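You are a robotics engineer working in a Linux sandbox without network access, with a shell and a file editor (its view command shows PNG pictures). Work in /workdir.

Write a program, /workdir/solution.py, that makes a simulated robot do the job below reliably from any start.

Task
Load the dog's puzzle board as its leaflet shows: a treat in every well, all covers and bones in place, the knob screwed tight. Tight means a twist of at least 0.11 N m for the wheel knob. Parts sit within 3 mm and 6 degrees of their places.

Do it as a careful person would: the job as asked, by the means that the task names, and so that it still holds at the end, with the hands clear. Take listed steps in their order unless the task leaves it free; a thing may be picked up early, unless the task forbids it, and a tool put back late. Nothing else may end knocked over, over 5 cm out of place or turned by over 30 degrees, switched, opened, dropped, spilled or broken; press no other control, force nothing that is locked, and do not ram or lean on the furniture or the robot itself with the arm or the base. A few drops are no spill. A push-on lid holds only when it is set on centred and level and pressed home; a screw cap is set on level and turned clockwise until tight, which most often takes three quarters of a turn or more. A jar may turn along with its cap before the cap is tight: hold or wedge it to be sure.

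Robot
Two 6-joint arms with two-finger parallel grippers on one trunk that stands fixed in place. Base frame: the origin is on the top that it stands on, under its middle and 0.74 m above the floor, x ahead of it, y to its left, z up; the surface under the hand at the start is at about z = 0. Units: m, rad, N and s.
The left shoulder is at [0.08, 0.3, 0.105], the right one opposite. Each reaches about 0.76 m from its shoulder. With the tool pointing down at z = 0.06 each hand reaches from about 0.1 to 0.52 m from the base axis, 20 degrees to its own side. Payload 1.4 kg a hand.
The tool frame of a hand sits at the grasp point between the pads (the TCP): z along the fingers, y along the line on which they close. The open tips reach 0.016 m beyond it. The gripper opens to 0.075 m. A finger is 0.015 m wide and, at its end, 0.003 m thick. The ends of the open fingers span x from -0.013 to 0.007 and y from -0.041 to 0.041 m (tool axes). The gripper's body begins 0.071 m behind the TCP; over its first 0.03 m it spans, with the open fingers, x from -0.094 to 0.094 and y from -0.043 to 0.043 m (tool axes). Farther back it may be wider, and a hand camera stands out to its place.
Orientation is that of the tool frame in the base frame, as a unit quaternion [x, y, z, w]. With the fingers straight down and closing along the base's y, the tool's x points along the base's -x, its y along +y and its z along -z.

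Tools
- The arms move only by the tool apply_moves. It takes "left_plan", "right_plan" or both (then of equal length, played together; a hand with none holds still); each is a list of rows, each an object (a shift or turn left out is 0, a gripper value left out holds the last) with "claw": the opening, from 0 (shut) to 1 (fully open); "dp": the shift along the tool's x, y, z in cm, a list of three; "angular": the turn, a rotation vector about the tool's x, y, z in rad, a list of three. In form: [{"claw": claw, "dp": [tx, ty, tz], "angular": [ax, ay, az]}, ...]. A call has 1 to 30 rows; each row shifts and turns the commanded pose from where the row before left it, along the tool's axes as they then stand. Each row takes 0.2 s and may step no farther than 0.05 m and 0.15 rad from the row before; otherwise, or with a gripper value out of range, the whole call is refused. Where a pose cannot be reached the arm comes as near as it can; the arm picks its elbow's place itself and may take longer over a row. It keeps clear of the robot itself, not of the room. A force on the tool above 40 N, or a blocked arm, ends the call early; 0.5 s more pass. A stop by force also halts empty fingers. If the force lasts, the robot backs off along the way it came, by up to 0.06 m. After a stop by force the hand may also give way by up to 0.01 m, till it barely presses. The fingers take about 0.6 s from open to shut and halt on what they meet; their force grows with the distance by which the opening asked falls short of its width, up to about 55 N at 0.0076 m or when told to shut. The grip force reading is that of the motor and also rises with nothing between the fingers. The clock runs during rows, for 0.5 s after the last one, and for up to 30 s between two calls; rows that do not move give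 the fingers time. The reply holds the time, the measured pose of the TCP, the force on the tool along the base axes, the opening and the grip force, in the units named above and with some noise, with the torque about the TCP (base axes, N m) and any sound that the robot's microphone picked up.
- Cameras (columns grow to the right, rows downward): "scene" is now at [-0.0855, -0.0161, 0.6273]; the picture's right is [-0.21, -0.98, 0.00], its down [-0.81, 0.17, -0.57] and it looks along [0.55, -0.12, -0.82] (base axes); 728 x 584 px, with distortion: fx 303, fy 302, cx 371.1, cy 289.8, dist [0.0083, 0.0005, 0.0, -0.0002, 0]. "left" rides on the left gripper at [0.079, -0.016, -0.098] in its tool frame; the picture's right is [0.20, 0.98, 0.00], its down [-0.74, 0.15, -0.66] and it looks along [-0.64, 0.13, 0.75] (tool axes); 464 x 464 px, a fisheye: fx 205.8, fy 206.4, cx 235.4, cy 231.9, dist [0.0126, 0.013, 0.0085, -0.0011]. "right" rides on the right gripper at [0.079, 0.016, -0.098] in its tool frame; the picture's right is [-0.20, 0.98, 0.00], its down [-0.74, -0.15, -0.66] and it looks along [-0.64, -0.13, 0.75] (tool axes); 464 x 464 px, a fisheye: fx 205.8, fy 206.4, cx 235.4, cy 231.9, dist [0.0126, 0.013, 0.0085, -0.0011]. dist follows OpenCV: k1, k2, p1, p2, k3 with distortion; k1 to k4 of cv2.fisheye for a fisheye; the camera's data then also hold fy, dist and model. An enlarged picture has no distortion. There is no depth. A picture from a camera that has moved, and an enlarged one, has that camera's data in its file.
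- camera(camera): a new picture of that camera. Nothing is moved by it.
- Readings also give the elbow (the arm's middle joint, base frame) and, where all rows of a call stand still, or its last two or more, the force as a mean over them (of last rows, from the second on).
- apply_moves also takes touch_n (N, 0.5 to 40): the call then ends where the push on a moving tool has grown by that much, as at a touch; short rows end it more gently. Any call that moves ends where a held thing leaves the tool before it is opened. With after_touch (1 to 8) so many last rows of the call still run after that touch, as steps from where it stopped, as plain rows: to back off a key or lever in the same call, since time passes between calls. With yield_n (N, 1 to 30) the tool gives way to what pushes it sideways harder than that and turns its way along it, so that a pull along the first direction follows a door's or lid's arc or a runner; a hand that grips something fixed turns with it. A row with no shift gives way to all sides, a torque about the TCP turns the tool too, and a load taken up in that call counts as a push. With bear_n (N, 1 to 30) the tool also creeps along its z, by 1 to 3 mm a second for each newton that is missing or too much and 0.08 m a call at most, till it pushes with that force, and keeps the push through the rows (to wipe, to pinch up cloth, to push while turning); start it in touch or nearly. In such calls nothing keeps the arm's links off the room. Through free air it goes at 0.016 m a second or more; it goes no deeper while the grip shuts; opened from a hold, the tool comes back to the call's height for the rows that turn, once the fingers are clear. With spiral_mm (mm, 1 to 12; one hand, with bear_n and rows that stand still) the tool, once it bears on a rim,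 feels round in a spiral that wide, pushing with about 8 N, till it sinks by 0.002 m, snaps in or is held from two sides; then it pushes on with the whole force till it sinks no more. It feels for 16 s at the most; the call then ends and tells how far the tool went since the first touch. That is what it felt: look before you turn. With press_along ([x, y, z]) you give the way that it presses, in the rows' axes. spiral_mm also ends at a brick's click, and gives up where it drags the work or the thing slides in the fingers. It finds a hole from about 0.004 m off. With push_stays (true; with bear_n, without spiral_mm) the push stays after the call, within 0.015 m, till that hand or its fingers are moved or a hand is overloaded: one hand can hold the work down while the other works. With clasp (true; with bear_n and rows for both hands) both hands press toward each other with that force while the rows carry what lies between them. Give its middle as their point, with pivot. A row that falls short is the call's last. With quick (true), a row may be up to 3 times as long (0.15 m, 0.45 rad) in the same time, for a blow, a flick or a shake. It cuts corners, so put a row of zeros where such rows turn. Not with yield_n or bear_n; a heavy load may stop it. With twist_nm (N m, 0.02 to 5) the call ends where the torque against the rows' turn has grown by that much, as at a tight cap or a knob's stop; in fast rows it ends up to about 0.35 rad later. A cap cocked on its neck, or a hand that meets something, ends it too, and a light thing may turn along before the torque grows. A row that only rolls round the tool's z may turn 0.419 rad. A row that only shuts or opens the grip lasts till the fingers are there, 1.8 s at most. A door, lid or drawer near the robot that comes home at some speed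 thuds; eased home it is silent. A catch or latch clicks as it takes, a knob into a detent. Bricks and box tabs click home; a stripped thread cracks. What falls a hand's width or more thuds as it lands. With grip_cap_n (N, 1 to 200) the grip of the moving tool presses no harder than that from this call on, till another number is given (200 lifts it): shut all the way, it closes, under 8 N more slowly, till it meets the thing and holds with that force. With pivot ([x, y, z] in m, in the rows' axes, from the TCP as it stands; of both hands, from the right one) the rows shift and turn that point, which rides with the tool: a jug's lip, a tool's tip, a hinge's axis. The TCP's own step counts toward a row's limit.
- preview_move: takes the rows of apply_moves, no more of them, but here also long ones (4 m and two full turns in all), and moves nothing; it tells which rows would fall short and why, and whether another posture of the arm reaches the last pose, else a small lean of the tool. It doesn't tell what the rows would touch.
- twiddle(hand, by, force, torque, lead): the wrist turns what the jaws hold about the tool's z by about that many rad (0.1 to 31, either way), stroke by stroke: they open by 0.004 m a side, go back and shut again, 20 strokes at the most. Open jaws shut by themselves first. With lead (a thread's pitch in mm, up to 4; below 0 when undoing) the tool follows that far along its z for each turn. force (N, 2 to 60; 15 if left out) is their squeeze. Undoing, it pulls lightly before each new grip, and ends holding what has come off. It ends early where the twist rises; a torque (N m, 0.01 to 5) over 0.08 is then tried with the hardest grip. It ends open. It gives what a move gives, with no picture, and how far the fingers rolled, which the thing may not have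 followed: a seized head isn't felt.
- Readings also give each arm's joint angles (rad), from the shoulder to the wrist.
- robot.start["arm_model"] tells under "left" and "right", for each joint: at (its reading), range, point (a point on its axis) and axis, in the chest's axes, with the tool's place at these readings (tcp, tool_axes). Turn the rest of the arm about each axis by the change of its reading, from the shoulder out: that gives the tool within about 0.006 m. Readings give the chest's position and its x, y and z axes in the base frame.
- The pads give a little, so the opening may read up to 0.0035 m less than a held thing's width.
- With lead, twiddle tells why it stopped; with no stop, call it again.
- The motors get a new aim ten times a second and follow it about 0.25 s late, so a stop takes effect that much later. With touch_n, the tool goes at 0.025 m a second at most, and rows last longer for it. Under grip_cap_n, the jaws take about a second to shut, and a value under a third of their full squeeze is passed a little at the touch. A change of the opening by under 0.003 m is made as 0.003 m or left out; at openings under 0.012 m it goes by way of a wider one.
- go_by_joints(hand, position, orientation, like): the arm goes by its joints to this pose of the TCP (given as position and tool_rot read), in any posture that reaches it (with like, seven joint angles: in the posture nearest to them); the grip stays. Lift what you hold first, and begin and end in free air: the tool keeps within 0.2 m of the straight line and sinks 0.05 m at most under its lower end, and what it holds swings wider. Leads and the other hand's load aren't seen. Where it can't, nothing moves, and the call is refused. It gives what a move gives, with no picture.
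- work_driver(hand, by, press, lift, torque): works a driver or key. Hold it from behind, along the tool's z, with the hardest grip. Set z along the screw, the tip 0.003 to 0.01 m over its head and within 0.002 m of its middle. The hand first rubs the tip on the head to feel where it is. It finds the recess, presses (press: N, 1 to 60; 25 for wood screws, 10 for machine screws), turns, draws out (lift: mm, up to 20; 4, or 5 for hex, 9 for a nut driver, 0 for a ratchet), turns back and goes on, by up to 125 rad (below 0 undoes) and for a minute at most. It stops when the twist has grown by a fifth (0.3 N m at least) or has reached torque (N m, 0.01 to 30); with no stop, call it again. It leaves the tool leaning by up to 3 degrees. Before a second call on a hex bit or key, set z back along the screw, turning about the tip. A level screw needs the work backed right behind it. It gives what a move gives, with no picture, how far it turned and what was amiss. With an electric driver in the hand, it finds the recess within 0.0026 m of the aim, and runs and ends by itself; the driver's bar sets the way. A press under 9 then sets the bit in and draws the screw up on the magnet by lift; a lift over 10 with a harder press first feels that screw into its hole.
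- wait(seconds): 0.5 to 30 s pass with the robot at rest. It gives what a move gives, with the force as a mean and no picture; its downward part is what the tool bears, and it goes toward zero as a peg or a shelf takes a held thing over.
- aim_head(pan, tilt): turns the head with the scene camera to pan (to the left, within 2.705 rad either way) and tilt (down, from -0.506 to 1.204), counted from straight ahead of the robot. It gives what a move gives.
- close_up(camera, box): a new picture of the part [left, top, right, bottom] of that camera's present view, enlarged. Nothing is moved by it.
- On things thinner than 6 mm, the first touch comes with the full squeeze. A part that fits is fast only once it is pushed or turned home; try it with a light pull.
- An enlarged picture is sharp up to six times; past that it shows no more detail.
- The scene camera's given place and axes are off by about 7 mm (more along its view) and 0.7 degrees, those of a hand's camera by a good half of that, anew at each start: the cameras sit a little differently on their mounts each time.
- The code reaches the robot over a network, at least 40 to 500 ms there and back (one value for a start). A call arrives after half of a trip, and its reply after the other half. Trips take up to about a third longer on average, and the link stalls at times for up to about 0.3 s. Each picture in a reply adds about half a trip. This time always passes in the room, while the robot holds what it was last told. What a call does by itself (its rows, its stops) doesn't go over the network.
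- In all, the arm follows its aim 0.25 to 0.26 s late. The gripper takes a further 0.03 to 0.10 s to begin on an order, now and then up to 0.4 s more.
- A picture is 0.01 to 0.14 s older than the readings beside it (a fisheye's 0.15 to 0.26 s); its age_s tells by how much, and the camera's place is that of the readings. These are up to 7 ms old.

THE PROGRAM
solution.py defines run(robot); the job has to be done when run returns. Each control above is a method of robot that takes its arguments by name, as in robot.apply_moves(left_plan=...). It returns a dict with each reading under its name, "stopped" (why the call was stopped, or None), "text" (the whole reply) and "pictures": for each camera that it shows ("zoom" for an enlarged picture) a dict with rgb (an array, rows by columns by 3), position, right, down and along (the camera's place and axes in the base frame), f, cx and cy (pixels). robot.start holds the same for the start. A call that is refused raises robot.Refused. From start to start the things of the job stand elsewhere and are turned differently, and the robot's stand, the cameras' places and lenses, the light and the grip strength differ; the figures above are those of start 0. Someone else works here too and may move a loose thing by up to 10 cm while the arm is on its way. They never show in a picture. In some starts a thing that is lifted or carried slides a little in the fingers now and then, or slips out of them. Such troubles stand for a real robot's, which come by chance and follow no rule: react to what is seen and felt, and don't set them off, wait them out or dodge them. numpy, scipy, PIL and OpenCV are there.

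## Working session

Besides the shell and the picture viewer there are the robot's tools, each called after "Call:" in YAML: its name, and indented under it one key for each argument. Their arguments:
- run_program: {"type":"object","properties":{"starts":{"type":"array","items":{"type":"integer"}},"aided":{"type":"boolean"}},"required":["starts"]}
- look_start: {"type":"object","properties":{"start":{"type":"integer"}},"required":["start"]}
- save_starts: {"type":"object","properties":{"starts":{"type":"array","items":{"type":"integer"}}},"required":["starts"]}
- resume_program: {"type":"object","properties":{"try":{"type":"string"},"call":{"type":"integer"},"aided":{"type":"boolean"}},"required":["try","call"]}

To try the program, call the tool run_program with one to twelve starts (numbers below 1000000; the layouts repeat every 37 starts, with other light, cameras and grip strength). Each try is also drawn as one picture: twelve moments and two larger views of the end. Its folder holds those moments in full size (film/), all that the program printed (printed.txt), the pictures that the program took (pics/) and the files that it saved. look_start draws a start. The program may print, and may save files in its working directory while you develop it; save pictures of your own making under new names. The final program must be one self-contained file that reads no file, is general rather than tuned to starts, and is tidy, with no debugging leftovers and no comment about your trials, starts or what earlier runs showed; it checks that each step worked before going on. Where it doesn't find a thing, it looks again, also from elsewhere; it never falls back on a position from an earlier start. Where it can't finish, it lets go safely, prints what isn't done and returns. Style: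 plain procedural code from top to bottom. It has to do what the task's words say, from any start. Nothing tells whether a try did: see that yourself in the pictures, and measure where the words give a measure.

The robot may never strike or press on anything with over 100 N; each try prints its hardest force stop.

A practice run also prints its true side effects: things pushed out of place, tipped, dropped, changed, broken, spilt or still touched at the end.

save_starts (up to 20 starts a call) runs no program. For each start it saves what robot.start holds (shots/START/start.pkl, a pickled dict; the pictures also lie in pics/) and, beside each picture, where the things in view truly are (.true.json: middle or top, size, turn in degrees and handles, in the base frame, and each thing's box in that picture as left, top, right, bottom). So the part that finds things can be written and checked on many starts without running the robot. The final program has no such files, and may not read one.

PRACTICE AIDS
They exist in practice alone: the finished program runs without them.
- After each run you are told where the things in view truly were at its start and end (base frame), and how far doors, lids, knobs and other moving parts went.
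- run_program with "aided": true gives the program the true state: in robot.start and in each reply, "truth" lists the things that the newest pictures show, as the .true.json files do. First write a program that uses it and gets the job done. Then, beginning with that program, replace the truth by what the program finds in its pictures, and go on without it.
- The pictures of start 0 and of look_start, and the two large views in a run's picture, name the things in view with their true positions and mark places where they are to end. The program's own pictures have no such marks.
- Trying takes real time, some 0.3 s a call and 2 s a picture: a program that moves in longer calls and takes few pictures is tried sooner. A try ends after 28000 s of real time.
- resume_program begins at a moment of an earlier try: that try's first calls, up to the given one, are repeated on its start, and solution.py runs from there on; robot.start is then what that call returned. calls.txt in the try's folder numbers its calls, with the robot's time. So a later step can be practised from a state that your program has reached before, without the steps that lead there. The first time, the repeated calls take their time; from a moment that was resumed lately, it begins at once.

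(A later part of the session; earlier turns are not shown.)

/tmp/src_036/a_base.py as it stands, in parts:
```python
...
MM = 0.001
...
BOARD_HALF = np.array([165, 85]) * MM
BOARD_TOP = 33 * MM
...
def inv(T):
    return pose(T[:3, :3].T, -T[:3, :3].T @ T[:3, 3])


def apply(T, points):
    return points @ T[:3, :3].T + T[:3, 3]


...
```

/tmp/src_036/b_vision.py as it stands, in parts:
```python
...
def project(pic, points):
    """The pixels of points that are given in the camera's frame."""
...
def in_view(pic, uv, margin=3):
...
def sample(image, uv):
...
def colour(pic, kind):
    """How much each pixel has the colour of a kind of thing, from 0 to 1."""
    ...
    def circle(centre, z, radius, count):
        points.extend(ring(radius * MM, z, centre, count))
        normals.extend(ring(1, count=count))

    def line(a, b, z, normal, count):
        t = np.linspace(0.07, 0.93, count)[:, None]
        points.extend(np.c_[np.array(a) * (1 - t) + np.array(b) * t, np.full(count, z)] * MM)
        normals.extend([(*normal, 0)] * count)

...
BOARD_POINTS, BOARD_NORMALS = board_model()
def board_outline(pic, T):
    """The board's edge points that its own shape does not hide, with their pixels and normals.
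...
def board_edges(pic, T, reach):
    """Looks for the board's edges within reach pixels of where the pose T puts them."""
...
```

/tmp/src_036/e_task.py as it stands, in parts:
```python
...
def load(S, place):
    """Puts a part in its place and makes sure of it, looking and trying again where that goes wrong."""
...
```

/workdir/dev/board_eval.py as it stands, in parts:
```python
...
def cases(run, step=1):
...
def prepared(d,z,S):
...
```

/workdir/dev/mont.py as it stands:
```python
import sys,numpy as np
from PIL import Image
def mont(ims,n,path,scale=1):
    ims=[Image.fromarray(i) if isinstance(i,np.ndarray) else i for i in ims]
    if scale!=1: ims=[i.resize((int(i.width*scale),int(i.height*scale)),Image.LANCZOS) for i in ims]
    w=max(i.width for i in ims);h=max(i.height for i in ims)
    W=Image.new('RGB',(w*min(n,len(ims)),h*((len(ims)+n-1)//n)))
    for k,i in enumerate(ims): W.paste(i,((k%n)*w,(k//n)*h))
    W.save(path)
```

```bash
cd /workdir && cp dev/final_036.py solution.py; awk '/^wheel time/{f=1} f' runs/040_start33/log.txt | cut -c1-200; grep -A3 calibrated runs/040_start33/log.txt
```

```text
wheel time 358.9 call 259
  plan wheel right 3.04 tilt 0.0 turn 100.0 from [ 540.07 -341.33    1.32] via [210.  40.   0.]
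    travel right risk 8.9 height 0.06 in 0.5
      miss [ 0.54 -1.25  2.09] [-0.28 -0.17 -0.21  0.02 -0.38  0.05]
    spot wheel right [ 540.27 -328.73] 0.0 fit 0.99 vs [-7.0, -13.1, 1.3, -1.5]
    near look 0.99 [-0.1   0.06  0.71] vs [-7.1, -13.1, 2.0, -1.6]
      settle [ 0.72 -0.16  4.67] [ 0.41 -0.11 -0.01]
      settle [1.73 0.58 1.79] [ 0.44  0.31 -0.18]
      settle [-0.85 -0.15  0.66] [-0.17  0.08 -0.02]
    gripped 26.9 20.7
    travel right risk 0.0 height 0.09 in 0.0
      miss [0.83 0.39 2.59] [-0.12 -0.24 -0.26  0.18 -0.04  0.06]
      held 0.92 [-0.63 -0.41 -0.06  0.15 -0.1  -0.3 ]
      settle [0.76 0.09 0.54] [-0.14 -0.    0.06]
wheel time 397.6 call 275
  plan wheel left 0.0 tilt 0.0 turn -0.0 from [210.71  40.08   0.  ] via False
    travel left risk 17.57 height 0.06 in 0.5
      miss [3.87 0.13 2.99] [ 0.5  -0.08 -0.69  0.32 -0.15  0.34]
    spot wheel left [210.91  46.48] 0.0 fit 1.0 vs [2.9, -5.2, 1.1, -1.2]
    near look 0.99 [-0.27  0.23 -0.02] vs [2.7, -5.0, 1.1, -1.3]
      settle [0.11 0.01 0.14] [-0.02 -0.07 -0.08]
    gripped 27.3 20.4
    travel left risk 0.0 height 0.1 in 0.0
      miss [ 0.08 -2.24  0.3 ] [-0.07  0.39 -0.67  0.41  0.53 -0.04]
      board 150 170 [-2.25  0.65  0.56 -0.15 -0.04  0.09]
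      held 0.92 [ 0.97 -0.36 -0.17 -0.14  0.09  0.18]
     miss [ 5.63 -1.19 14.5  -0.35 -0.26  0.06]
      settle [ 1.04 -0.7  -0.58] [ 0.11  0.15 -0.07]
      settle [-0.97  0.89 -1.79] [0.35 0.25 0.33]
      settle [-0.11  0.48 -0.41] [-0.05 -0.16 -0.07]
      settle [-0.13  0.37  1.16] [ 0.03 -0.08 -0.07]
      board 137 224 [-7.92 -0.03  0.55 -0.03  0.09 -0.04]
      held 0.98 [ 0.02 -0.   -0.06  0.05  0.02  0.14]
     miss [ 7.58 -0.01  1.13 -0.1  -0.2   0.26]
      settle [ 0.76 -1.44 -0.17] [-0.06 -0.17 -0.26]
      settle [ 0.71 -0.04 -0.24] [-0.06  0.16  0.22]
      settle [-0.7   0.08  0.57] [-0.15  0.24  0.22]
      settle [-0.66  0.44 -0.21] [-0.14 -0.25 -0.1 ]
      board 144 165 [ 8.43  0.32  0.46 -0.01  0.03  0.07]
      held 0.98 [ 0.01 -0.01 -0.01  0.01  0.01  0.  ]
     miss [-8.69 -0.91 -0.12  0.12 -0.17  0.03]
      settle [-0.36  1.54  2.23] [-0.05  0.03 -0.2 ]
      settle [-0.31 -0.11  0.29] [ 0.03  0.1  -0.2 ]
      board 140 231 [-6.85 -0.56  0.35 -0.03  0.17 -0.31]
      held 0.99 [-0.01  0.01  0.    0.01 -0.03 -0.  ]
     miss [ 6.94  0.31  0.42 -0.   -0.06  0.51]
      settle [ 0.62 -3.62 -2.3 ] [-0.07 -0.11  0.22]
      settle [ 0.29  1.02 -0.34] [-0.07 -0.25 -0.02]
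      settle [-1.    1.12  0.48] [0.25 0.07 0.06]
      settle [-0.15  0.49  1.23] [ 0.01 -0.01  0.14]
      board 145 165 [ 7.62  0.08  0.6  -0.01  0.09  0.02]
      held 0.97 [ 0.02 -0.    0.01 -0.01 -0.09 -0.04]
     miss [-7.96 -0.23  0.98 -0.04 -0.02 -0.2 ]
      settle [1.44 0.44 0.58] [ 0.04 -0.06  0.2 ]
      settle [ 0.22 -0.07 -0.95] [-0.04  0.16 -0.37]
      board 167 178 [ 0.55 -0.07  0.54 -0.01  0.03  0.  ]
      held 0.99 [-0.02 -0.01 -0.04  0.01  0.03  0.03]
     miss [-0.51  0.32 -0.94  0.05  0.24  0.4 ]
      pressed [ 0.02  0.76 22.08] [0.0, -1.6, 10.3]
      board search 80 119 0.56
      board 150 224 [-9.27  0.38  0.69  0.05 -0.01  0.12]
      held 0.97 [-0.   -0.1  -0.05  0.05 -0.26  0.31]
     miss [ 8.55  0.36 16.92  1.71 -0.42  0.27]
      pressed [ 0.33 -7.15 23.81] [-2.4, -1.9, 10.9]
      board search 79 126 0.54
      board 149 244 [-2.55  0.15  0.24  0.14 -0.05  0.12]
      held 0.97 [-0.01  0.02 -0.02 -0.01 -0.14  0.07]
     miss [10.8   0.54 16.82  2.13 -1.7  -0.52]
      pressed [ 0.08 -9.16  8.11] [1.3, -3.7, 4.6]
      board 137 211 [ 1.58  0.29  0.84  0.01  0.01 -0.1 ]
      held 1.0 [ 0.15 -0.03  1.14 -0.69  1.66  0.28]
     miss [ 8.76 -0.1   0.21  0.4  -0.13 -0.08]
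      board 174 210 [ 9.37 -0.36  0.54 -0.12 -0.    0.15]
     check left wheel 1.0 [-0.37 -0.08  0.06  0.15  0.02 -0.4 ] vs [7.2, -8.8, 0.6, -1.2]
END 477.3 36.03
  calibrated vs [4.2, -9.7, 0.0, -1.9]
    left [-2.07  0.66 -0.86 -2.37 -1.36 -1.16] [4.25 1.93 1.86]
    right [-1.34  0.84  0.1   0.76  0.58  0.03] [ 3.41 -2.29 -5.41]
  board from head 0.98
```

```bash
cd /workdir && sed -n 1,330p src/b_vision.py
```

```text
# ---------------------------------------------------------------- pictures

def develop(raw, gains, camera_pose, fingers=()):
    """A picture with its colour cast taken out, its hue and saturation, its camera's pose, and where fingers show."""
    pic = {key: raw[key] for key in ('f', 'fy', 'cx', 'cy', 'dist', 'model') if key in raw}
    if 'dist' in raw:
        pic['cx'], pic['cy'] = raw['cx'] - 0.5, raw['cy'] - 0.45
    rgb = raw['rgb'].astype(np.float32) * np.float32(gains)
    soft = cv2.GaussianBlur(rgb, (0, 0), 1.0) + 1
    red, green, blue = np.moveaxis(soft, 2, 0)
    value = soft.max(2)
    pic.update(rgb=cv2.GaussianBlur(rgb, (0, 0), 0.6), soft=soft, value=value, pose=camera_pose,
               hue=(green - blue) / np.maximum(red - blue, 2), sat=1 - soft.min(2) / value,
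               warm=(red > green) & (red > blue))
    pic['finger'] = (((pic['sat'] < 0.33) & (value < 85)) | (value < 22)) & (shadow(pic, fingers) > 0)
    pic['near_fingers'] = fingers  #DBG
    pic['raw'] = raw  #DBG
    pic['gains'] = gains  #DBG
    return pic


def given_pose(raw):
    axes = Rotation.from_matrix(np.c_[raw['right'], raw['down'], raw['along']]).as_matrix()
    return pose(axes, raw['position'])


def project(pic, points):
    """The pixels of points that are given in the camera's frame."""
    x, y, z = points[..., 0], points[..., 1], points[..., 2]
    if pic.get('model') == 'fisheye':
        r = np.hypot(x, y) + 1e-12
        angle = np.arctan2(r, z)
        scale = angle * np.polyval([*pic['dist'][::-1], 1], angle * angle) / r
    else:
        scale = 1 / np.maximum(z, 1e-3)
        if 'dist' in pic:
            r2 = np.minimum((x * x + y * y) * scale * scale, 9)
            scale = scale * (1 + r2 * (pic['dist'][0] + r2 * pic['dist'][1]))
    return np.stack([pic['f'] * x * scale + pic['cx'], pic.get('fy', pic['f']) * y * scale + pic['cy']], -1)


def pixels(pic, points):
    """The pixels of points that are given in the base frame."""
    return project(pic, apply(inv(pic['pose']), points))


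def on_level(pic, point, z):
    """Where the line of sight through a point meets the level plane at height z."""
    eye = pic['pose'][:3, 3]
    return eye + (point - eye) * (z - eye[2]) / (point[2] - eye[2])


def in_view(pic, uv, margin=3):
    rows, columns = pic['value'].shape
    u, v = uv[..., 0], uv[..., 1]
    seen = (u > margin) & (u < columns - 1 - margin) & (v > margin) & (v < rows - 1 - margin)
    if pic.get('model') == 'fisheye':
        seen &= np.hypot(u - columns / 2, v - rows / 2) < columns / 2 - 5 - margin
    return seen


def sample(image, uv):
    if not uv.size:
        return np.zeros(uv.shape[:-1] + image.shape[2:], np.float32)
    flat = uv.reshape(uv.shape[0], -1, 2).astype(np.float32)
    values = cv2.remap(np.asarray(image, np.float32), flat[..., 0], flat[..., 1], cv2.INTER_LINEAR,
                       borderMode=cv2.BORDER_REPLICATE)
    return values.reshape(uv.shape[:-1] + image.shape[2:])


def sort_of(kind):
    """What a part is, however it lies."""
    return kind.split()[0]


def colour(pic, kind):
    """How much each pixel has the colour of a kind of thing, from 0 to 1."""
    kind = sort_of(kind)
    if kind not in pic:
        red, green, blue = np.moveaxis(pic['soft'], 2, 0)
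        hue, sat, warm, value = pic['hue'], pic['sat'], pic['warm'], pic['value']
        if kind == 'wheel':
            match = ramp(green / np.maximum(red, blue), 1.02, 1.25) * ramp(blue / red, 0.6, 0.85) * ramp(value, 15, 25)
        elif kind == 'slider':
            match = ramp(blue / red, 1.15, 1.6) * ramp(blue / green, 1.05, 1.25)
        elif kind == 'knob':
            match = warm * ramp(hue, 0.2, 0.12) * ramp(sat, 0.35, 0.48)
        elif kind == 'cup':
            match = warm * ramp(hue, 0.2, 0.27) * ramp(sat, 0.66, 0.76) * ramp(value, 40, 65)
        elif kind == 'treat':
            match = warm * ramp(hue, 0.1, 0.17) * ramp(hue, 0.38, 0.31) * ramp(sat, 0.35, 0.48) * ramp(sat, 0.9, 0.82)
        elif kind == 'bone':
            match = ramp(sat, 0.36, 0.2) * ramp(value, 70, 100)
        elif kind == 'table':
            match = warm * ramp(hue, 0.2, 0.26) * ramp(sat, 0.3, 0.4) * ramp(sat, 0.85, 0.78) * ramp(value, 35, 50)
        elif kind == 'board':
            match = warm * ramp(hue, 0.45, 0.52) * ramp(sat, 0.2, 0.3) * ramp(value, 60, 90)
        else:
            match = warm * ramp(hue, 0.2, 0.27) * ramp(hue, 0.85, 0.75) * ramp(sat, 0.2, 0.3)
        pic[kind] = match.astype(np.float32)
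    return pic[kind]


def outline_colour(pic, kind):
    """An image that falls at a part's outline, also where its side mirrors what lies next to it."""
    if sort_of(kind) == 'knob':
        return colour(pic, kind) - colour(pic, 'wheel')
    if sort_of(kind) == 'slider':
        shaded = ramp(pic['soft'][..., 2] / pic['soft'][..., 0], 0.7, 0.95) * ramp(pic['value'], 110, 80)
        return np.maximum(colour(pic, kind), 0.6 * shaded)
    return colour(pic, kind)


def cast_gains(raw):
    """The gains that give the wooden top, which fills most of the picture, its known colour."""
    rgb = cv2.GaussianBlur(raw['rgb'].astype(np.float32), (0, 0), 2).reshape(-1, 3) + 1
    ratios = rgb[:, 1:] / rgb[:, :1]
    wood = (rgb[:, 0] > 70) & (ratios[:, 0] > 0.5) & (ratios[:, 0] < 0.8) & (ratios[:, 1] > 0.28) & (ratios[:, 1] < 0.63)
    wood &= ratios[:, 0] - ratios[:, 1] < 0.53 * (1 - ratios[:, 1])
    if wood.sum() < 2000:
        return np.ones(3)
    return np.r_[1, np.array([0.655, 0.435]) / np.median(ratios[wood], 0)]


# ---------------------------------------------------------------- edge fitting

def slope_of(pic, T, points, normals):
    """The pixels of the points and how they move along their normals with each twist of T."""
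    uv = project(pic, apply(T, points))
    steps = np.concatenate([np.broadcast_to(np.eye(3)[:, None], (3, len(points), 3)),
                            np.cross(np.eye(3)[:, None], points[None])])
    moved = project(pic, apply(T, points + 1e-5 * steps))
    return uv, ((moved - uv) * normals).sum(2).T / 1e-5


def across(uv, normals, reach):
    """Sampling places on short lines across an edge, half a pixel apart, and their offsets."""
    offsets = np.arange(-reach - 3, reach + 3.01, 0.5)
    along = np.c_[normals[:, 1], -normals[:, 0]]
    return offsets, (uv[:, None, None] + offsets[None, :, None, None] * normals[:, None, None]
                     + np.array([-1.2, 0, 1.2])[None, None, :, None] * along[:, None, None])


def strongest(offsets, contrast, weight, reach, least):
    """On each line the offset of the best contrast peak, and whether there is one."""
    middle = offsets[5:-5]
    peak = (contrast >= np.roll(contrast, 1, 1)) & (contrast >= np.roll(contrast, -1, 1))
    score = contrast * weight * peak * np.exp(-0.35 * (middle / reach) ** 2)
    k = score[:, 1:-1].argmax(1) + 1
    i = np.arange(len(k))
    a, b, c = contrast[i, k - 1], contrast[i, k], contrast[i, k + 1]
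    fine = np.clip(0.5 * (a - c) / np.minimum(a - 2 * b + c, -1e-6), -1, 1)
    return middle[k] + 0.5 * fine, score[i, k] > least


def align(pics, edges, T, prior, spread, pivot, reaches):
    """Moves the pose T (thing in camera) until the thing's edges lie on those of the pictures.

    The thing is believed to be at prior, within spread along and about the axes of pivot.
    Gives the pose, the number of edge points that fit, and the number that should show."""
    fitting = wanted = 0
    for reach in reaches:
        found = [(pic, *edges(pic, T, reach)) for pic in pics]
        wanted = sum(item[4] for item in found)
        found = [item for item in found if len(item[1])]
        fitting = 0
        for _ in range(3 if found else 0):
            rows, gaps = [], []
            for pic, points, seen, normals, _ in found:
                uv, J = slope_of(pic, T @ pivot, apply(inv(pivot), points), normals)
                rows.append(J)
                gaps.append(((seen - uv) * normals).sum(1))
            J, gap = np.vstack(rows), np.concatenate(gaps)
            weight = 1 / (1 + (gap / max(0.25 * reach, 0.5)) ** 2) / max(0.7, 0.3 * reach) ** 2
            drift = untwist(inv(prior @ pivot) @ T @ pivot)
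            step = np.linalg.solve(J.T @ (J * weight[:, None]) + np.diag(spread ** -2.0),
                                   J.T @ (weight * gap) - drift / spread ** 2)
            T = T @ pivot @ twist(step) @ inv(pivot)
            fitting = int((abs(gap) < max(0.5 * reach, 0.8)).sum())
    return twist(untwist(T)), fitting, wanted


# ---------------------------------------------------------------- the board in a picture

def relief(xy, margin=0.0):
    """The board's height over its top at places in its frame; what is high counts as wider by margin."""
    y = xy[..., 1]
    aside = np.minimum(abs(xy[..., 0] - TRACKS[0]), abs(xy[..., 0] - TRACKS[1]))
    height = np.where((abs(xy) < BOARD_HALF + np.expand_dims(margin, -1)).all(-1), 0.0, -BOARD_TOP)
    height[(aside < 21.1 * MM - margin) & (abs(y + 2 * MM) < 52 * MM - margin)] = -RECESS
    for seat in SEATS:
        height[distance(xy, seat) < 22.8 * MM - margin] = -RECESS
    for well, depth in WELLS:
        height[distance(xy, well) < WELL_RADIUS - margin] = -depth
    height[(abs(aside - 21 * MM) < 5.2 * MM + margin) & (abs(y - 28 * MM) < 28 * MM + margin)] = RAIL_TOP
    height[distance(xy, POST) < 4 * MM + margin] = POST_TOP
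    return height


def behind_board(eye, points):
    """Which points the board hides from the eye; both are given in its frame."""
    hidden = np.zeros(len(points), bool)
    for level in (-RECESS, 0.0, RAIL_TOP):
        share = (level - points[:, 2]) / (eye[2] - points[:, 2])
        crossing = points[:, :2] + share[:, None] * (eye[:2] - points[:, :2])
        hidden |= (points[:, 2] < level - 0.2 * MM) & (relief(crossing, 0.7 * MM) >= level)
    return hidden


def board_model():
    """Points on the board's edges and the level directions to their brighter sides."""
    points, normals = [], []

    def circle(centre, z, radius, count):
        points.extend(ring(radius * MM, z, centre, count))
        normals.extend(ring(1, count=count))

    def line(a, b, z, normal, count):
        t = np.linspace(0.07, 0.93, count)[:, None]
        points.extend(np.c_[np.array(a) * (1 - t) + np.array(b) * t, np.full(count, z)] * MM)
        normals.extend([(*normal, 0)] * count)

    for s in (-1, 1):
        line((-180, 85 * s), (180, 85 * s), 0, (0, -s), 70)
        line((165 * s, -92), (165 * s, 92), 0, (-s, 0), 36)
    for well in WHEEL_WELLS:
        circle(well, 0, 15, 32)
    for seat in SEATS:
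        circle(seat, 0, 22.8, 48)
        circle(seat, -RECESS, 15, 32)
    for well in SLIDER_WELLS:
        x = well[0] / MM
        circle(well, -RECESS, 15, 32)
        line((x - 21, -54.1), (x + 21, -54.1), 0, (0, -1), 14)
        line((x - 13, 50), (x + 13, 50), 0, (0, 1), 8)
        for s in (-1, 1):
            line((x + 21.1 * s, -54), (x + 21.1 * s, -4), 0, (s, 0), 16)
            line((x + 15.8 * s, 0), (x + 15.8 * s, 56), 3.4, (-s, 0), 12)
            line((x + 26.2 * s, 0), (x + 26.2 * s, 56), 3.4, (s, 0), 12)
            line((x + 17 * s, -0.2), (x + 25 * s, -0.2), 3.4, (0, -1), 3)
            line((x + 17 * s, 56.1), (x + 25 * s, 56.1), 3.4, (0, 1), 3)
    return np.array(points), np.array(normals, float)


BOARD_POINTS, BOARD_NORMALS = board_model()


def board_outline(pic, T):
    """The board's edge points that its own shape does not hide, with their pixels and normals.

    An outer edge is left out where the side below it shows as a thin strip, whose foot could be taken for it."""
    eye = inv(T)[:3, 3]
    slant = ((eye - BOARD_POINTS) * BOARD_NORMALS).sum(1) / eye[2]
    hidden = behind_board(eye, BOARD_POINTS) | (BOARD_POINTS[:, 2] > 0) & (slant > 0)
    hidden |= (abs(BOARD_POINTS[:, :2]) > BOARD_HALF - MM).any(1) & (slant < 0) & (slant > -0.35)
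    uv = project(pic, apply(T, BOARD_POINTS))
    shown = ~hidden & (apply(T, BOARD_POINTS)[:, 2] > 0.02) & in_view(pic, uv)
    points, outward, uv = BOARD_POINTS[shown], BOARD_NORMALS[shown], uv[shown]
    along = project(pic, apply(T, points + 1e-4 * np.cross(outward, [0, 0, 1]))) - uv
    normals = np.c_[along[:, 1], -along[:, 0]] / (np.hypot(*along.T)[:, None] + 1e-12)
    normals *= np.sign(((project(pic, apply(T, points + 1e-4 * outward)) - uv) * normals).sum(1))[:, None]
    return points, uv, normals


def board_edges(pic, T, reach):
    """Looks for the board's edges within reach pixels of where the pose T puts them."""
    points, uv, normals = board_outline(pic, T)
    bare = sample(colour(pic, 'wood') * pic.get('uncovered', 1), uv[:, None])[:, 0] > 0.5
    points, uv, normals = points[bare], uv[bare], normals[bare]
    if not len(points):
        return points, uv, normals, 0
    offsets, places = across(uv, normals, reach)
    light = sample(pic['rgb'], places).mean(2) @ np.float32([0.3, 0.7, 0])
    wood = sample(colour(pic, 'wood'), places[:, :, 1])
    rise = light[:, 7:-3] - light[:, 3:-7]
    weight = wood[:, 10:] * wood[:, :-10] / (light[:, 7:-3] + light[:, 3:-7] + 10)
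    offset, good = strongest(offsets, rise, weight, reach, 0.028)
    seen = uv + (offset + 0.2)[:, None] * normals
    return points[good], seen[good], normals[good], len(points)


def board_guesses(pic, T, turn, step):
    """The few best poses of the board among those that differ from T by a turn of the camera."""
    points, _, normals = board_outline(pic, T)
    if len(points) < 30:
        return []
    light = cv2.GaussianBlur(np.log(pic['rgb'] @ np.float32([0.3, 0.7, 0]) + 10), (0, 0), 2.2)
    wood = cv2.erode(colour(pic, 'wood') * pic.get('uncovered', 1), np.ones((7, 7)))
    slopes = np.dstack([cv2.Sobel(light, cv2.CV_32F, 1, 0) * wood, cv2.Sobel(light, cv2.CV_32F, 0, 1) * wood])
    angles = np.arange(-turn, turn + 1e-6, step)
    turns = box(angles, angles, angles[::2])
    turned = np.einsum('kij,nj->kni', Rotation.from_rotvec(turns).as_matrix(), apply(T, points[::2]))
    scores = np.clip((sample(slopes, project(pic, turned)) * normals[::2]).sum(2), -0.3, 0.3).sum(1)
    best = []
    for k in np.argsort(-scores)[:60]:
        if all(np.linalg.norm(turns[k] - other) > 2.5 * step for other in best):
            best.append(turns[k])
    return [twist(np.r_[0, 0, 0, t]) @ T for t in best[:4]]


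def from_above(pic, image, z, cell, xs=MAP_X, ys=MAP_Y):
    """An image laid on the level plane at height z, 0 where out of view, and the cells' places."""
    x, y = np.meshgrid(np.arange(*xs, cell), np.arange(*ys, cell), indexing='ij')
    uv = pixels(pic, np.dstack([x, y, np.full(x.shape, z)]))
    return sample(image, uv) * in_view(pic, uv, 1), np.dstack([x, y])


def spot_slab(pic, evidence, half, z):
    """The pose, up to a half turn, of the rectangle at height z that stands out best in an image."""
    cell = 5 * MM
    top, places = from_above(pic, evidence, z, cell)
    grid = np.dstack(np.meshgrid(*[np.arange(-42, 43) * cell] * 2, indexing='ij'))
    best = (-np.inf, None)
    for yaw in np.arange(0, 180, 3) * DEG:
        beyond = (abs(grid @ rz(yaw)[:2, :2]) - half).max(2)
        inside, around = beyond < 0, (beyond > 0) & (beyond < 0.02)
        score = cv2.filter2D(top, -1, np.float32(inside / inside.sum() - around / around.sum()),
                             borderType=cv2.BORDER_CONSTANT)
        k = np.unravel_index(score.argmax(), score.shape)
        if score[k] > best[0]:
            best = (score[k], upright(places[k], z, yaw))
    return best[1]


def shadow(pic, solids):
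    """An image that is 1 where convex solids, given as points in the base frame, show."""
    image = np.zeros(pic['value'].shape, np.float32)
    for points in solids:
        seen = apply(inv(pic['pose']), points)
        if seen[:, 2].min() > 0.02:
```

```bash
cd /workdir && cat dev/lib.py dev/show2.py dev/board_eval.py | head -120
```

```text
import sys,glob; sys.path.insert(0,'/workdir/dev')
exec(''.join(open(f).read() for f in sorted(glob.glob('/workdir/src/[a-z]_*.py'))))
from mont import mont
np.set_printoptions(linewidth=220,suppress=True,precision=2)
def log(*w): pass
def keep(*a,**k): pass
def kept(run,*tags):
    out=[]
    with open(f'/workdir/runs/{run}/kept.pkl','rb') as f:
        while True:
            try: d=pickle.load(f)
            except EOFError: return out
            if not tags or d['tag'] in tags: d['run']=run; out.append(d)
def pic_of(d):
    raw=dict(d['raw']); raw['rgb']=cv2.imdecode(raw['rgb'],1); p=develop(raw,d['gains'],d['pose'],d.get('near_fingers') or ())
    if d.get('board_pose') is not None: p['board_pose']=d['board_pose']
    return p
def dots(im,uv,c):
    for u in uv: cv2.circle(im,tuple(int(round(x)) for x in u),0,c,1)
def draw(pic,kind,P,reach=3,text=''):
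    im=np.clip(pic['rgb'],0,255).astype(np.uint8).copy(); T=inv(pic['pose'])@P
    _,uv,n=part_outline(pic,kind,T); pts,seen,n,w=part_edges(pic,kind,T,reach)
    dots(im,uv,(0,255,255)); dots(im,seen,(255,255,0)); cv2.putText(im,text,(5,20),0,.6,(255,255,255),2)
    return im
def drawb(pic,T,text=''):
    im=np.clip(pic['rgb'],0,255).astype(np.uint8).copy()
    if T is not None: dots(im,board_outline(pic,T)[1],(0,255,255)); dots(im,board_edges(pic,T,2)[1],(255,0,0))
    cv2.putText(im,text,(5,20),0,.6,(255,255,255),2); return im
import zlib
def state(run,n): return pickle.loads(zlib.decompress(open(f'/workdir/runs/{run}/states/{n}','rb').read()))
# show2.py run:tags:kind:first:count ...
import sys; sys.path.insert(0,'/workdir/dev')
from lib import *
ims=[]
for a in sys.argv[1:]:
    run,tags,kind,first,count=a.split(':')
    for d in [d for d in kept(run,*tags.split(',')) if d['n']>=int(first) and (kind=='any' or d.get('kind')==kind)][:int(count)]:
        p=pic_of(d)
        if 'kind' in d: ims.append(draw(p,d['kind'],d['T'],3,f"{run[4:]} {d['tag']} {d['n']} {d['fit']:.2f}"))
        else: ims.append(drawb(p,d.get('board'),f"{run[4:]} {d['tag']} {d['n']}"))
ims=[cv2.resize(im,(464,464*im.shape[0]//im.shape[1])) for im in ims]
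cols=4 if len(ims)>6 else 3
H=max(im.shape[0] for im in ims); out=np.zeros((H*((len(ims)+cols-1)//cols),464*cols,3),np.uint8)
for k,im in enumerate(ims): out[H*(k//cols):H*(k//cols)+im.shape[0],464*(k%cols):464*(k%cols+1)]=im
cv2.imwrite('/workdir/pics/show.png',out[...,::-1]); print(len(ims))
import sys; sys.path.insert(0,'/workdir/dev')
from lib import *
import lib
def cases(run, step=1):
    K=kept(run,'handboard','held','check'); Z={d['n']:d for d in K if d['tag']!='handboard'}
    sts=sorted((state(run,n) for n in os.listdir(f'/workdir/runs/{run}/states')),key=lambda s:s['pics'])
    for d in [d for d in K if d['tag']=='handboard'][::step]:
        S=[s for s in sts if s['pics']<d['n']][-1]
        z=Z.get(d['n']+1) or Z.get(d['n']-1) 
        if '43' in run: z=dict(d,T=S['board']@S['places'][0]['rest'])
        if z is None or z.get('hand')!=d['hand'] or abs(z['time']-d['time'])>3: continue
        yield d,z,S
def prepared(d,z,S):
    solids=[apply(q['pose'],s) for q in S['parts'] if q['place'] for s in SOLIDS[q['kind']]]
    if z['tag']=='held': solids+=[apply(z['T'],s) for s in SOLIDS[z['kind']]]
    pics=[]
    for x in (d,z):
        p=pic_of(x); p['uncovered']=1-shadow(p,solids)
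        p['uncovered']*=1-shadow(p,p['near_fingers'])
        pics.append(p)
    return pics
if __name__=='__main__':
    out=[]
    for run in sys.argv[2:]:
        rows=[]
        for d,z,S in cases(run,2):
            pics=prepared(d,z,S); B=S['board']; prior=inv(d['pose'])@B
            near_=upright(local(B,z['T'][:2,3]),0)
            spread = np.array([0.01, 0.01, 1.5 * MM, 0.3 * DEG, 0.3 * DEG, 3 * DEG])
            T,f,w=align(pics[:1],board_edges,prior,prior,spread,near_,(7,4,2.5,2))
            T,f2,w2=align(pics,board_edges,T,prior,spread,near_,(3,2,2))
            rows.append(np.r_[d['n'],f/max(w,1),f2/max(w2,1),f2,untwist(inv(prior@near_)@T@near_)/np.repeat([MM,DEG],3)])
            if len(rows)>45: break
        r=np.array(rows); out.append(r)
        print(run,len(r),'share min/10%/median',r[:,2].min().round(2),np.percentile(r[:,2],10).round(2),np.median(r[:,2]).round(2),'least n',r[:,3].min(),'rms',np.sqrt((r[:,4:]**2).mean(0)),flush=True)
    pickle.dump(out,open(sys.argv[1],'wb'))
```

```bash
cd /workdir && cat > dev/flip_view.py <<'EOF'
import sys; sys.path.insert(0,'/workdir/dev')
from board_eval import *
run,t0,t1=sys.argv[1],float(sys.argv[2]),float(sys.argv[3])
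ims=[]
for d,z,S in cases(run):
    if not t0<=d['time']<=t1: continue
    pics=prepared(d,z,S)
    for p in pics:
        im=cv2.resize(np.clip(p['rgb'],0,255).astype(np.uint8),None,fx=1.6,fy=1.6,interpolation=cv2.INTER_CUBIC)
        T=d['board']; pts,uv,n=board_outline(p,T)
        bare=sample(colour(p,'wood')*p['uncovered'],uv[:,None])[:,0]>0.5
        for u in uv[bare]: cv2.circle(im,tuple(int(round(x*1.6+.3)) for x in u),1,(0,255,255),-1)
        for u in board_edges(p,T,2)[1]: cv2.circle(im,tuple(int(round(x*1.6+.3)) for x in u),1,(255,0,0),-1)
        eye=inv(T)[:3,3]
        cv2.putText(im,f"{d['n']} {d['time']} eye {np.round(eye/MM)}",(5,20),0,.6,(255,255,255),2); ims.append(im)
    if len(ims)>=int(sys.argv[4])*2: break
out=np.vstack([np.hstack(ims[0::2]),np.hstack(ims[1::2])])
cv2.imwrite('pics/show.png',out[...,::-1])
EOF
python dev/flip_view.py 040_start33 425 470 3
```

```text
(no output)
```

View /workdir/pics/show.png

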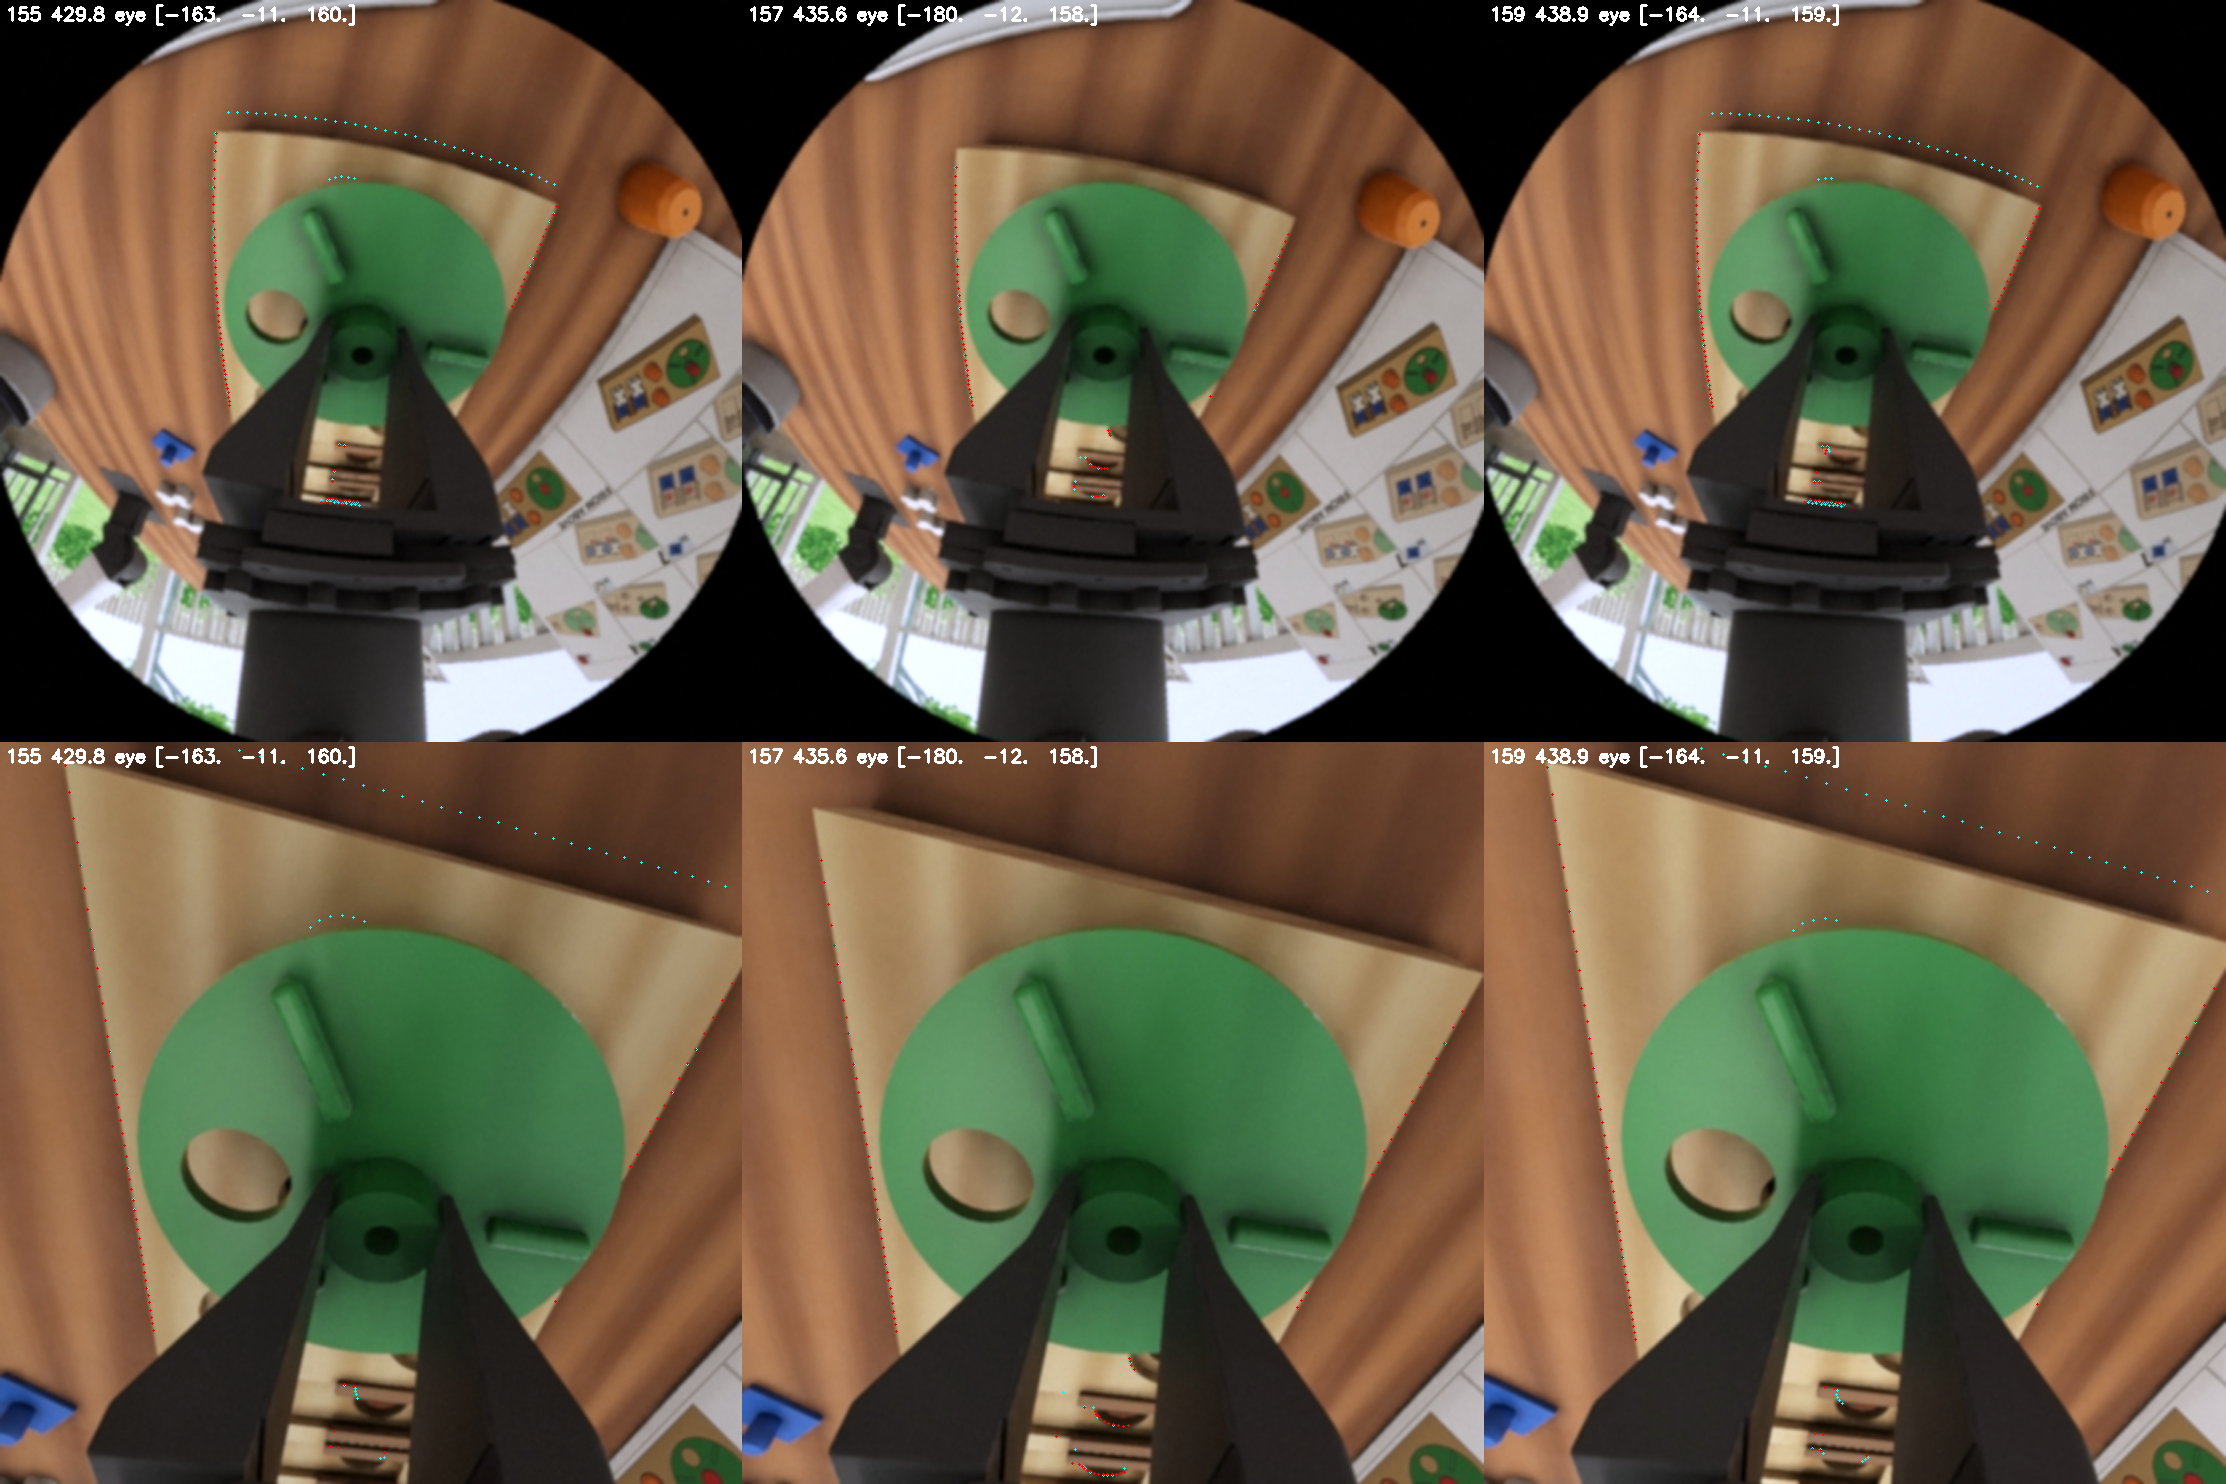

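```bash
cd /workdir && ls -d runs/*/kept.pkl | sed 's/runs.//;s/.kept.pkl//' | tr '\n' ' '; cat > dev/strip_eval.py <<'EOF'
import sys; sys.path.insert(0,'/workdir/dev')
from board_eval import *
rows=[]; tiles=[]
for run in sys.argv[1:]:
    n=0
    for d,z,S in cases(run):
        T=d['board']; eye=inv(T)[:3,3]
        slant=((eye-BOARD_POINTS)*BOARD_NORMALS).sum(1)/eye[2]
        outer=(abs(BOARD_POINTS[:,:2])>BOARD_HALF-MM).any(1)&(slant<0)&(slant>-0.35)
        if not outer.any(): continue
        n+=1
        if n%2: continue
        pics=prepared(d,z,S)
        for which,p in enumerate(pics):
            for nv in ([1,0,0],[-1,0,0],[0,1,0],[0,-1,0]):
                m=outer&(BOARD_NORMALS@np.array(nv)>.9)
                if not m.any(): continue
                P=BOARD_POINTS[m]; uv=project(p,apply(T,P))
                ok=(apply(T,P)[:,2]>.02)&in_view(p,uv,15)&(sample(colour(p,'wood')*p['uncovered'],uv[:,None])[:,0]>.5)
                if ok.sum()<6: continue
                P=P[ok]
                # profile in mm on the top's plane, from outside (-) to inside (+)
                mm=np.arange(-14,8.01,.25)
                pts=P[:,None]+mm[None,:,None]*MM*np.array(nv)
                prof=sample(p['rgb'],project(p,apply(T,pts)))@np.float32([.3,.7,0])
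                s=slant[m][0]; w=-s*eye[2]*BOARD_TOP/(eye[2]+BOARD_TOP)/MM
                rows.append(dict(run=run,n=d['n'],which=which,nv=nv,w=w,prof=np.median(prof/prof[:,-12:].mean(1,keepdims=True),0),kind=z.get('kind'),count=len(P)))
    print(run,n,len(rows),flush=True)
pickle.dump(rows,open('/tmp/strips.pkl','wb'))
EOF
python dev/strip_eval.py $(ls -d runs/034_* runs/035_* | sed 's/runs.//')
```

```text
007_start0 007_start1 007_start12 007_start4 007_start7 007_start8 008_start0 008_start1 008_start2 009_start0 009_start1 009_start11 009_start2 012_start0 012_start1 012_start11 012_start2 013_start0 014_start0 015_start0 016_start0 017_start0 017_start1 017_start11 017_start2 017_start3 017_start4 017_start5 017_start6 018_start0 018_start1 018_start10 018_start11 018_start12 018_start13 018_start2 018_start3 018_start5 018_start7 018_start8 018_start9 021_start0 021_start13 021_start3 023_start0 023_start1 023_start10 023_start13 023_start14 023_start15 023_start16 023_start17 023_start18 023_start19 023_start5 023_start9 024_start19 025_start19 026_start0 027_start13 028_start13 029_start0 030_start39 030_start40 030_start41 030_start43 030_start44 030_start45 030_start48 030_start49 030_start51 030_start53 030_start55 030_start56 031_start55 032_start43 032_start74 032_start75 032_start77 032_start79 032_start82 032_start83 032_start84 032_start87 032_start89 032_start91 032_start92 034_start23 034_start29 034_start57 034_start58 034_start59 034_start61 034_start62 034_start63 034_start64 034_start65 034_start67 034_start68 035_start23 035_start66 040_start33 034_start23 14 10
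034_start29 29 24
034_start57 19 33
034_start58 15 40
034_start59 36 59
034_start61 30 80
034_start62 22 96
034_start63 26 112
034_start64 8 116
034_start65 25 129
034_start67 18 141
034_start68 22 158
035_start23 10 163
035_start66 29 177
```

```bash
cd /workdir && python dev/strip_eval.py $(ls -d runs/034_* runs/035_* runs/032_* runs/030_* runs/040_* | sed 's/runs.//') >/dev/null; python - <<'EOF'
import pickle,numpy as np,cv2
R=pickle.load(open('/tmp/strips.pkl','rb')); print(len(R))
ims=[]
for which in (0,1):
  for ends in (True,False):
    rows=sorted([r for r in R if r['which']==which and (r['nv'][0]!=0)==ends],key=lambda r:r['w'])
    im=np.array([r['prof'] for r in rows]); im=np.clip(im*190,0,255).astype(np.uint8)
    im=cv2.cvtColor(cv2.resize(im,(89*4,900),interpolation=cv2.INTER_NEAREST),cv2.COLOR_GRAY2BGR)
    cv2.line(im,(56*4+2,0),(56*4+2,12),(0,0,255),1)
    for k,r in enumerate(rows): cv2.circle(im,(int((56-r['w']*4)*4+2),int((k+.5)*900/len(rows))),0,(0,255,0),1)
    cv2.putText(im,f"{'zoom' if which else 'wide'} {'end' if ends else 'side'} {len(rows)}",(5,20),0,.6,(0,255,255),2)
    ims.append(im)
cv2.imwrite('pics/show.png',np.hstack(ims))
EOF
```

```text
565
```

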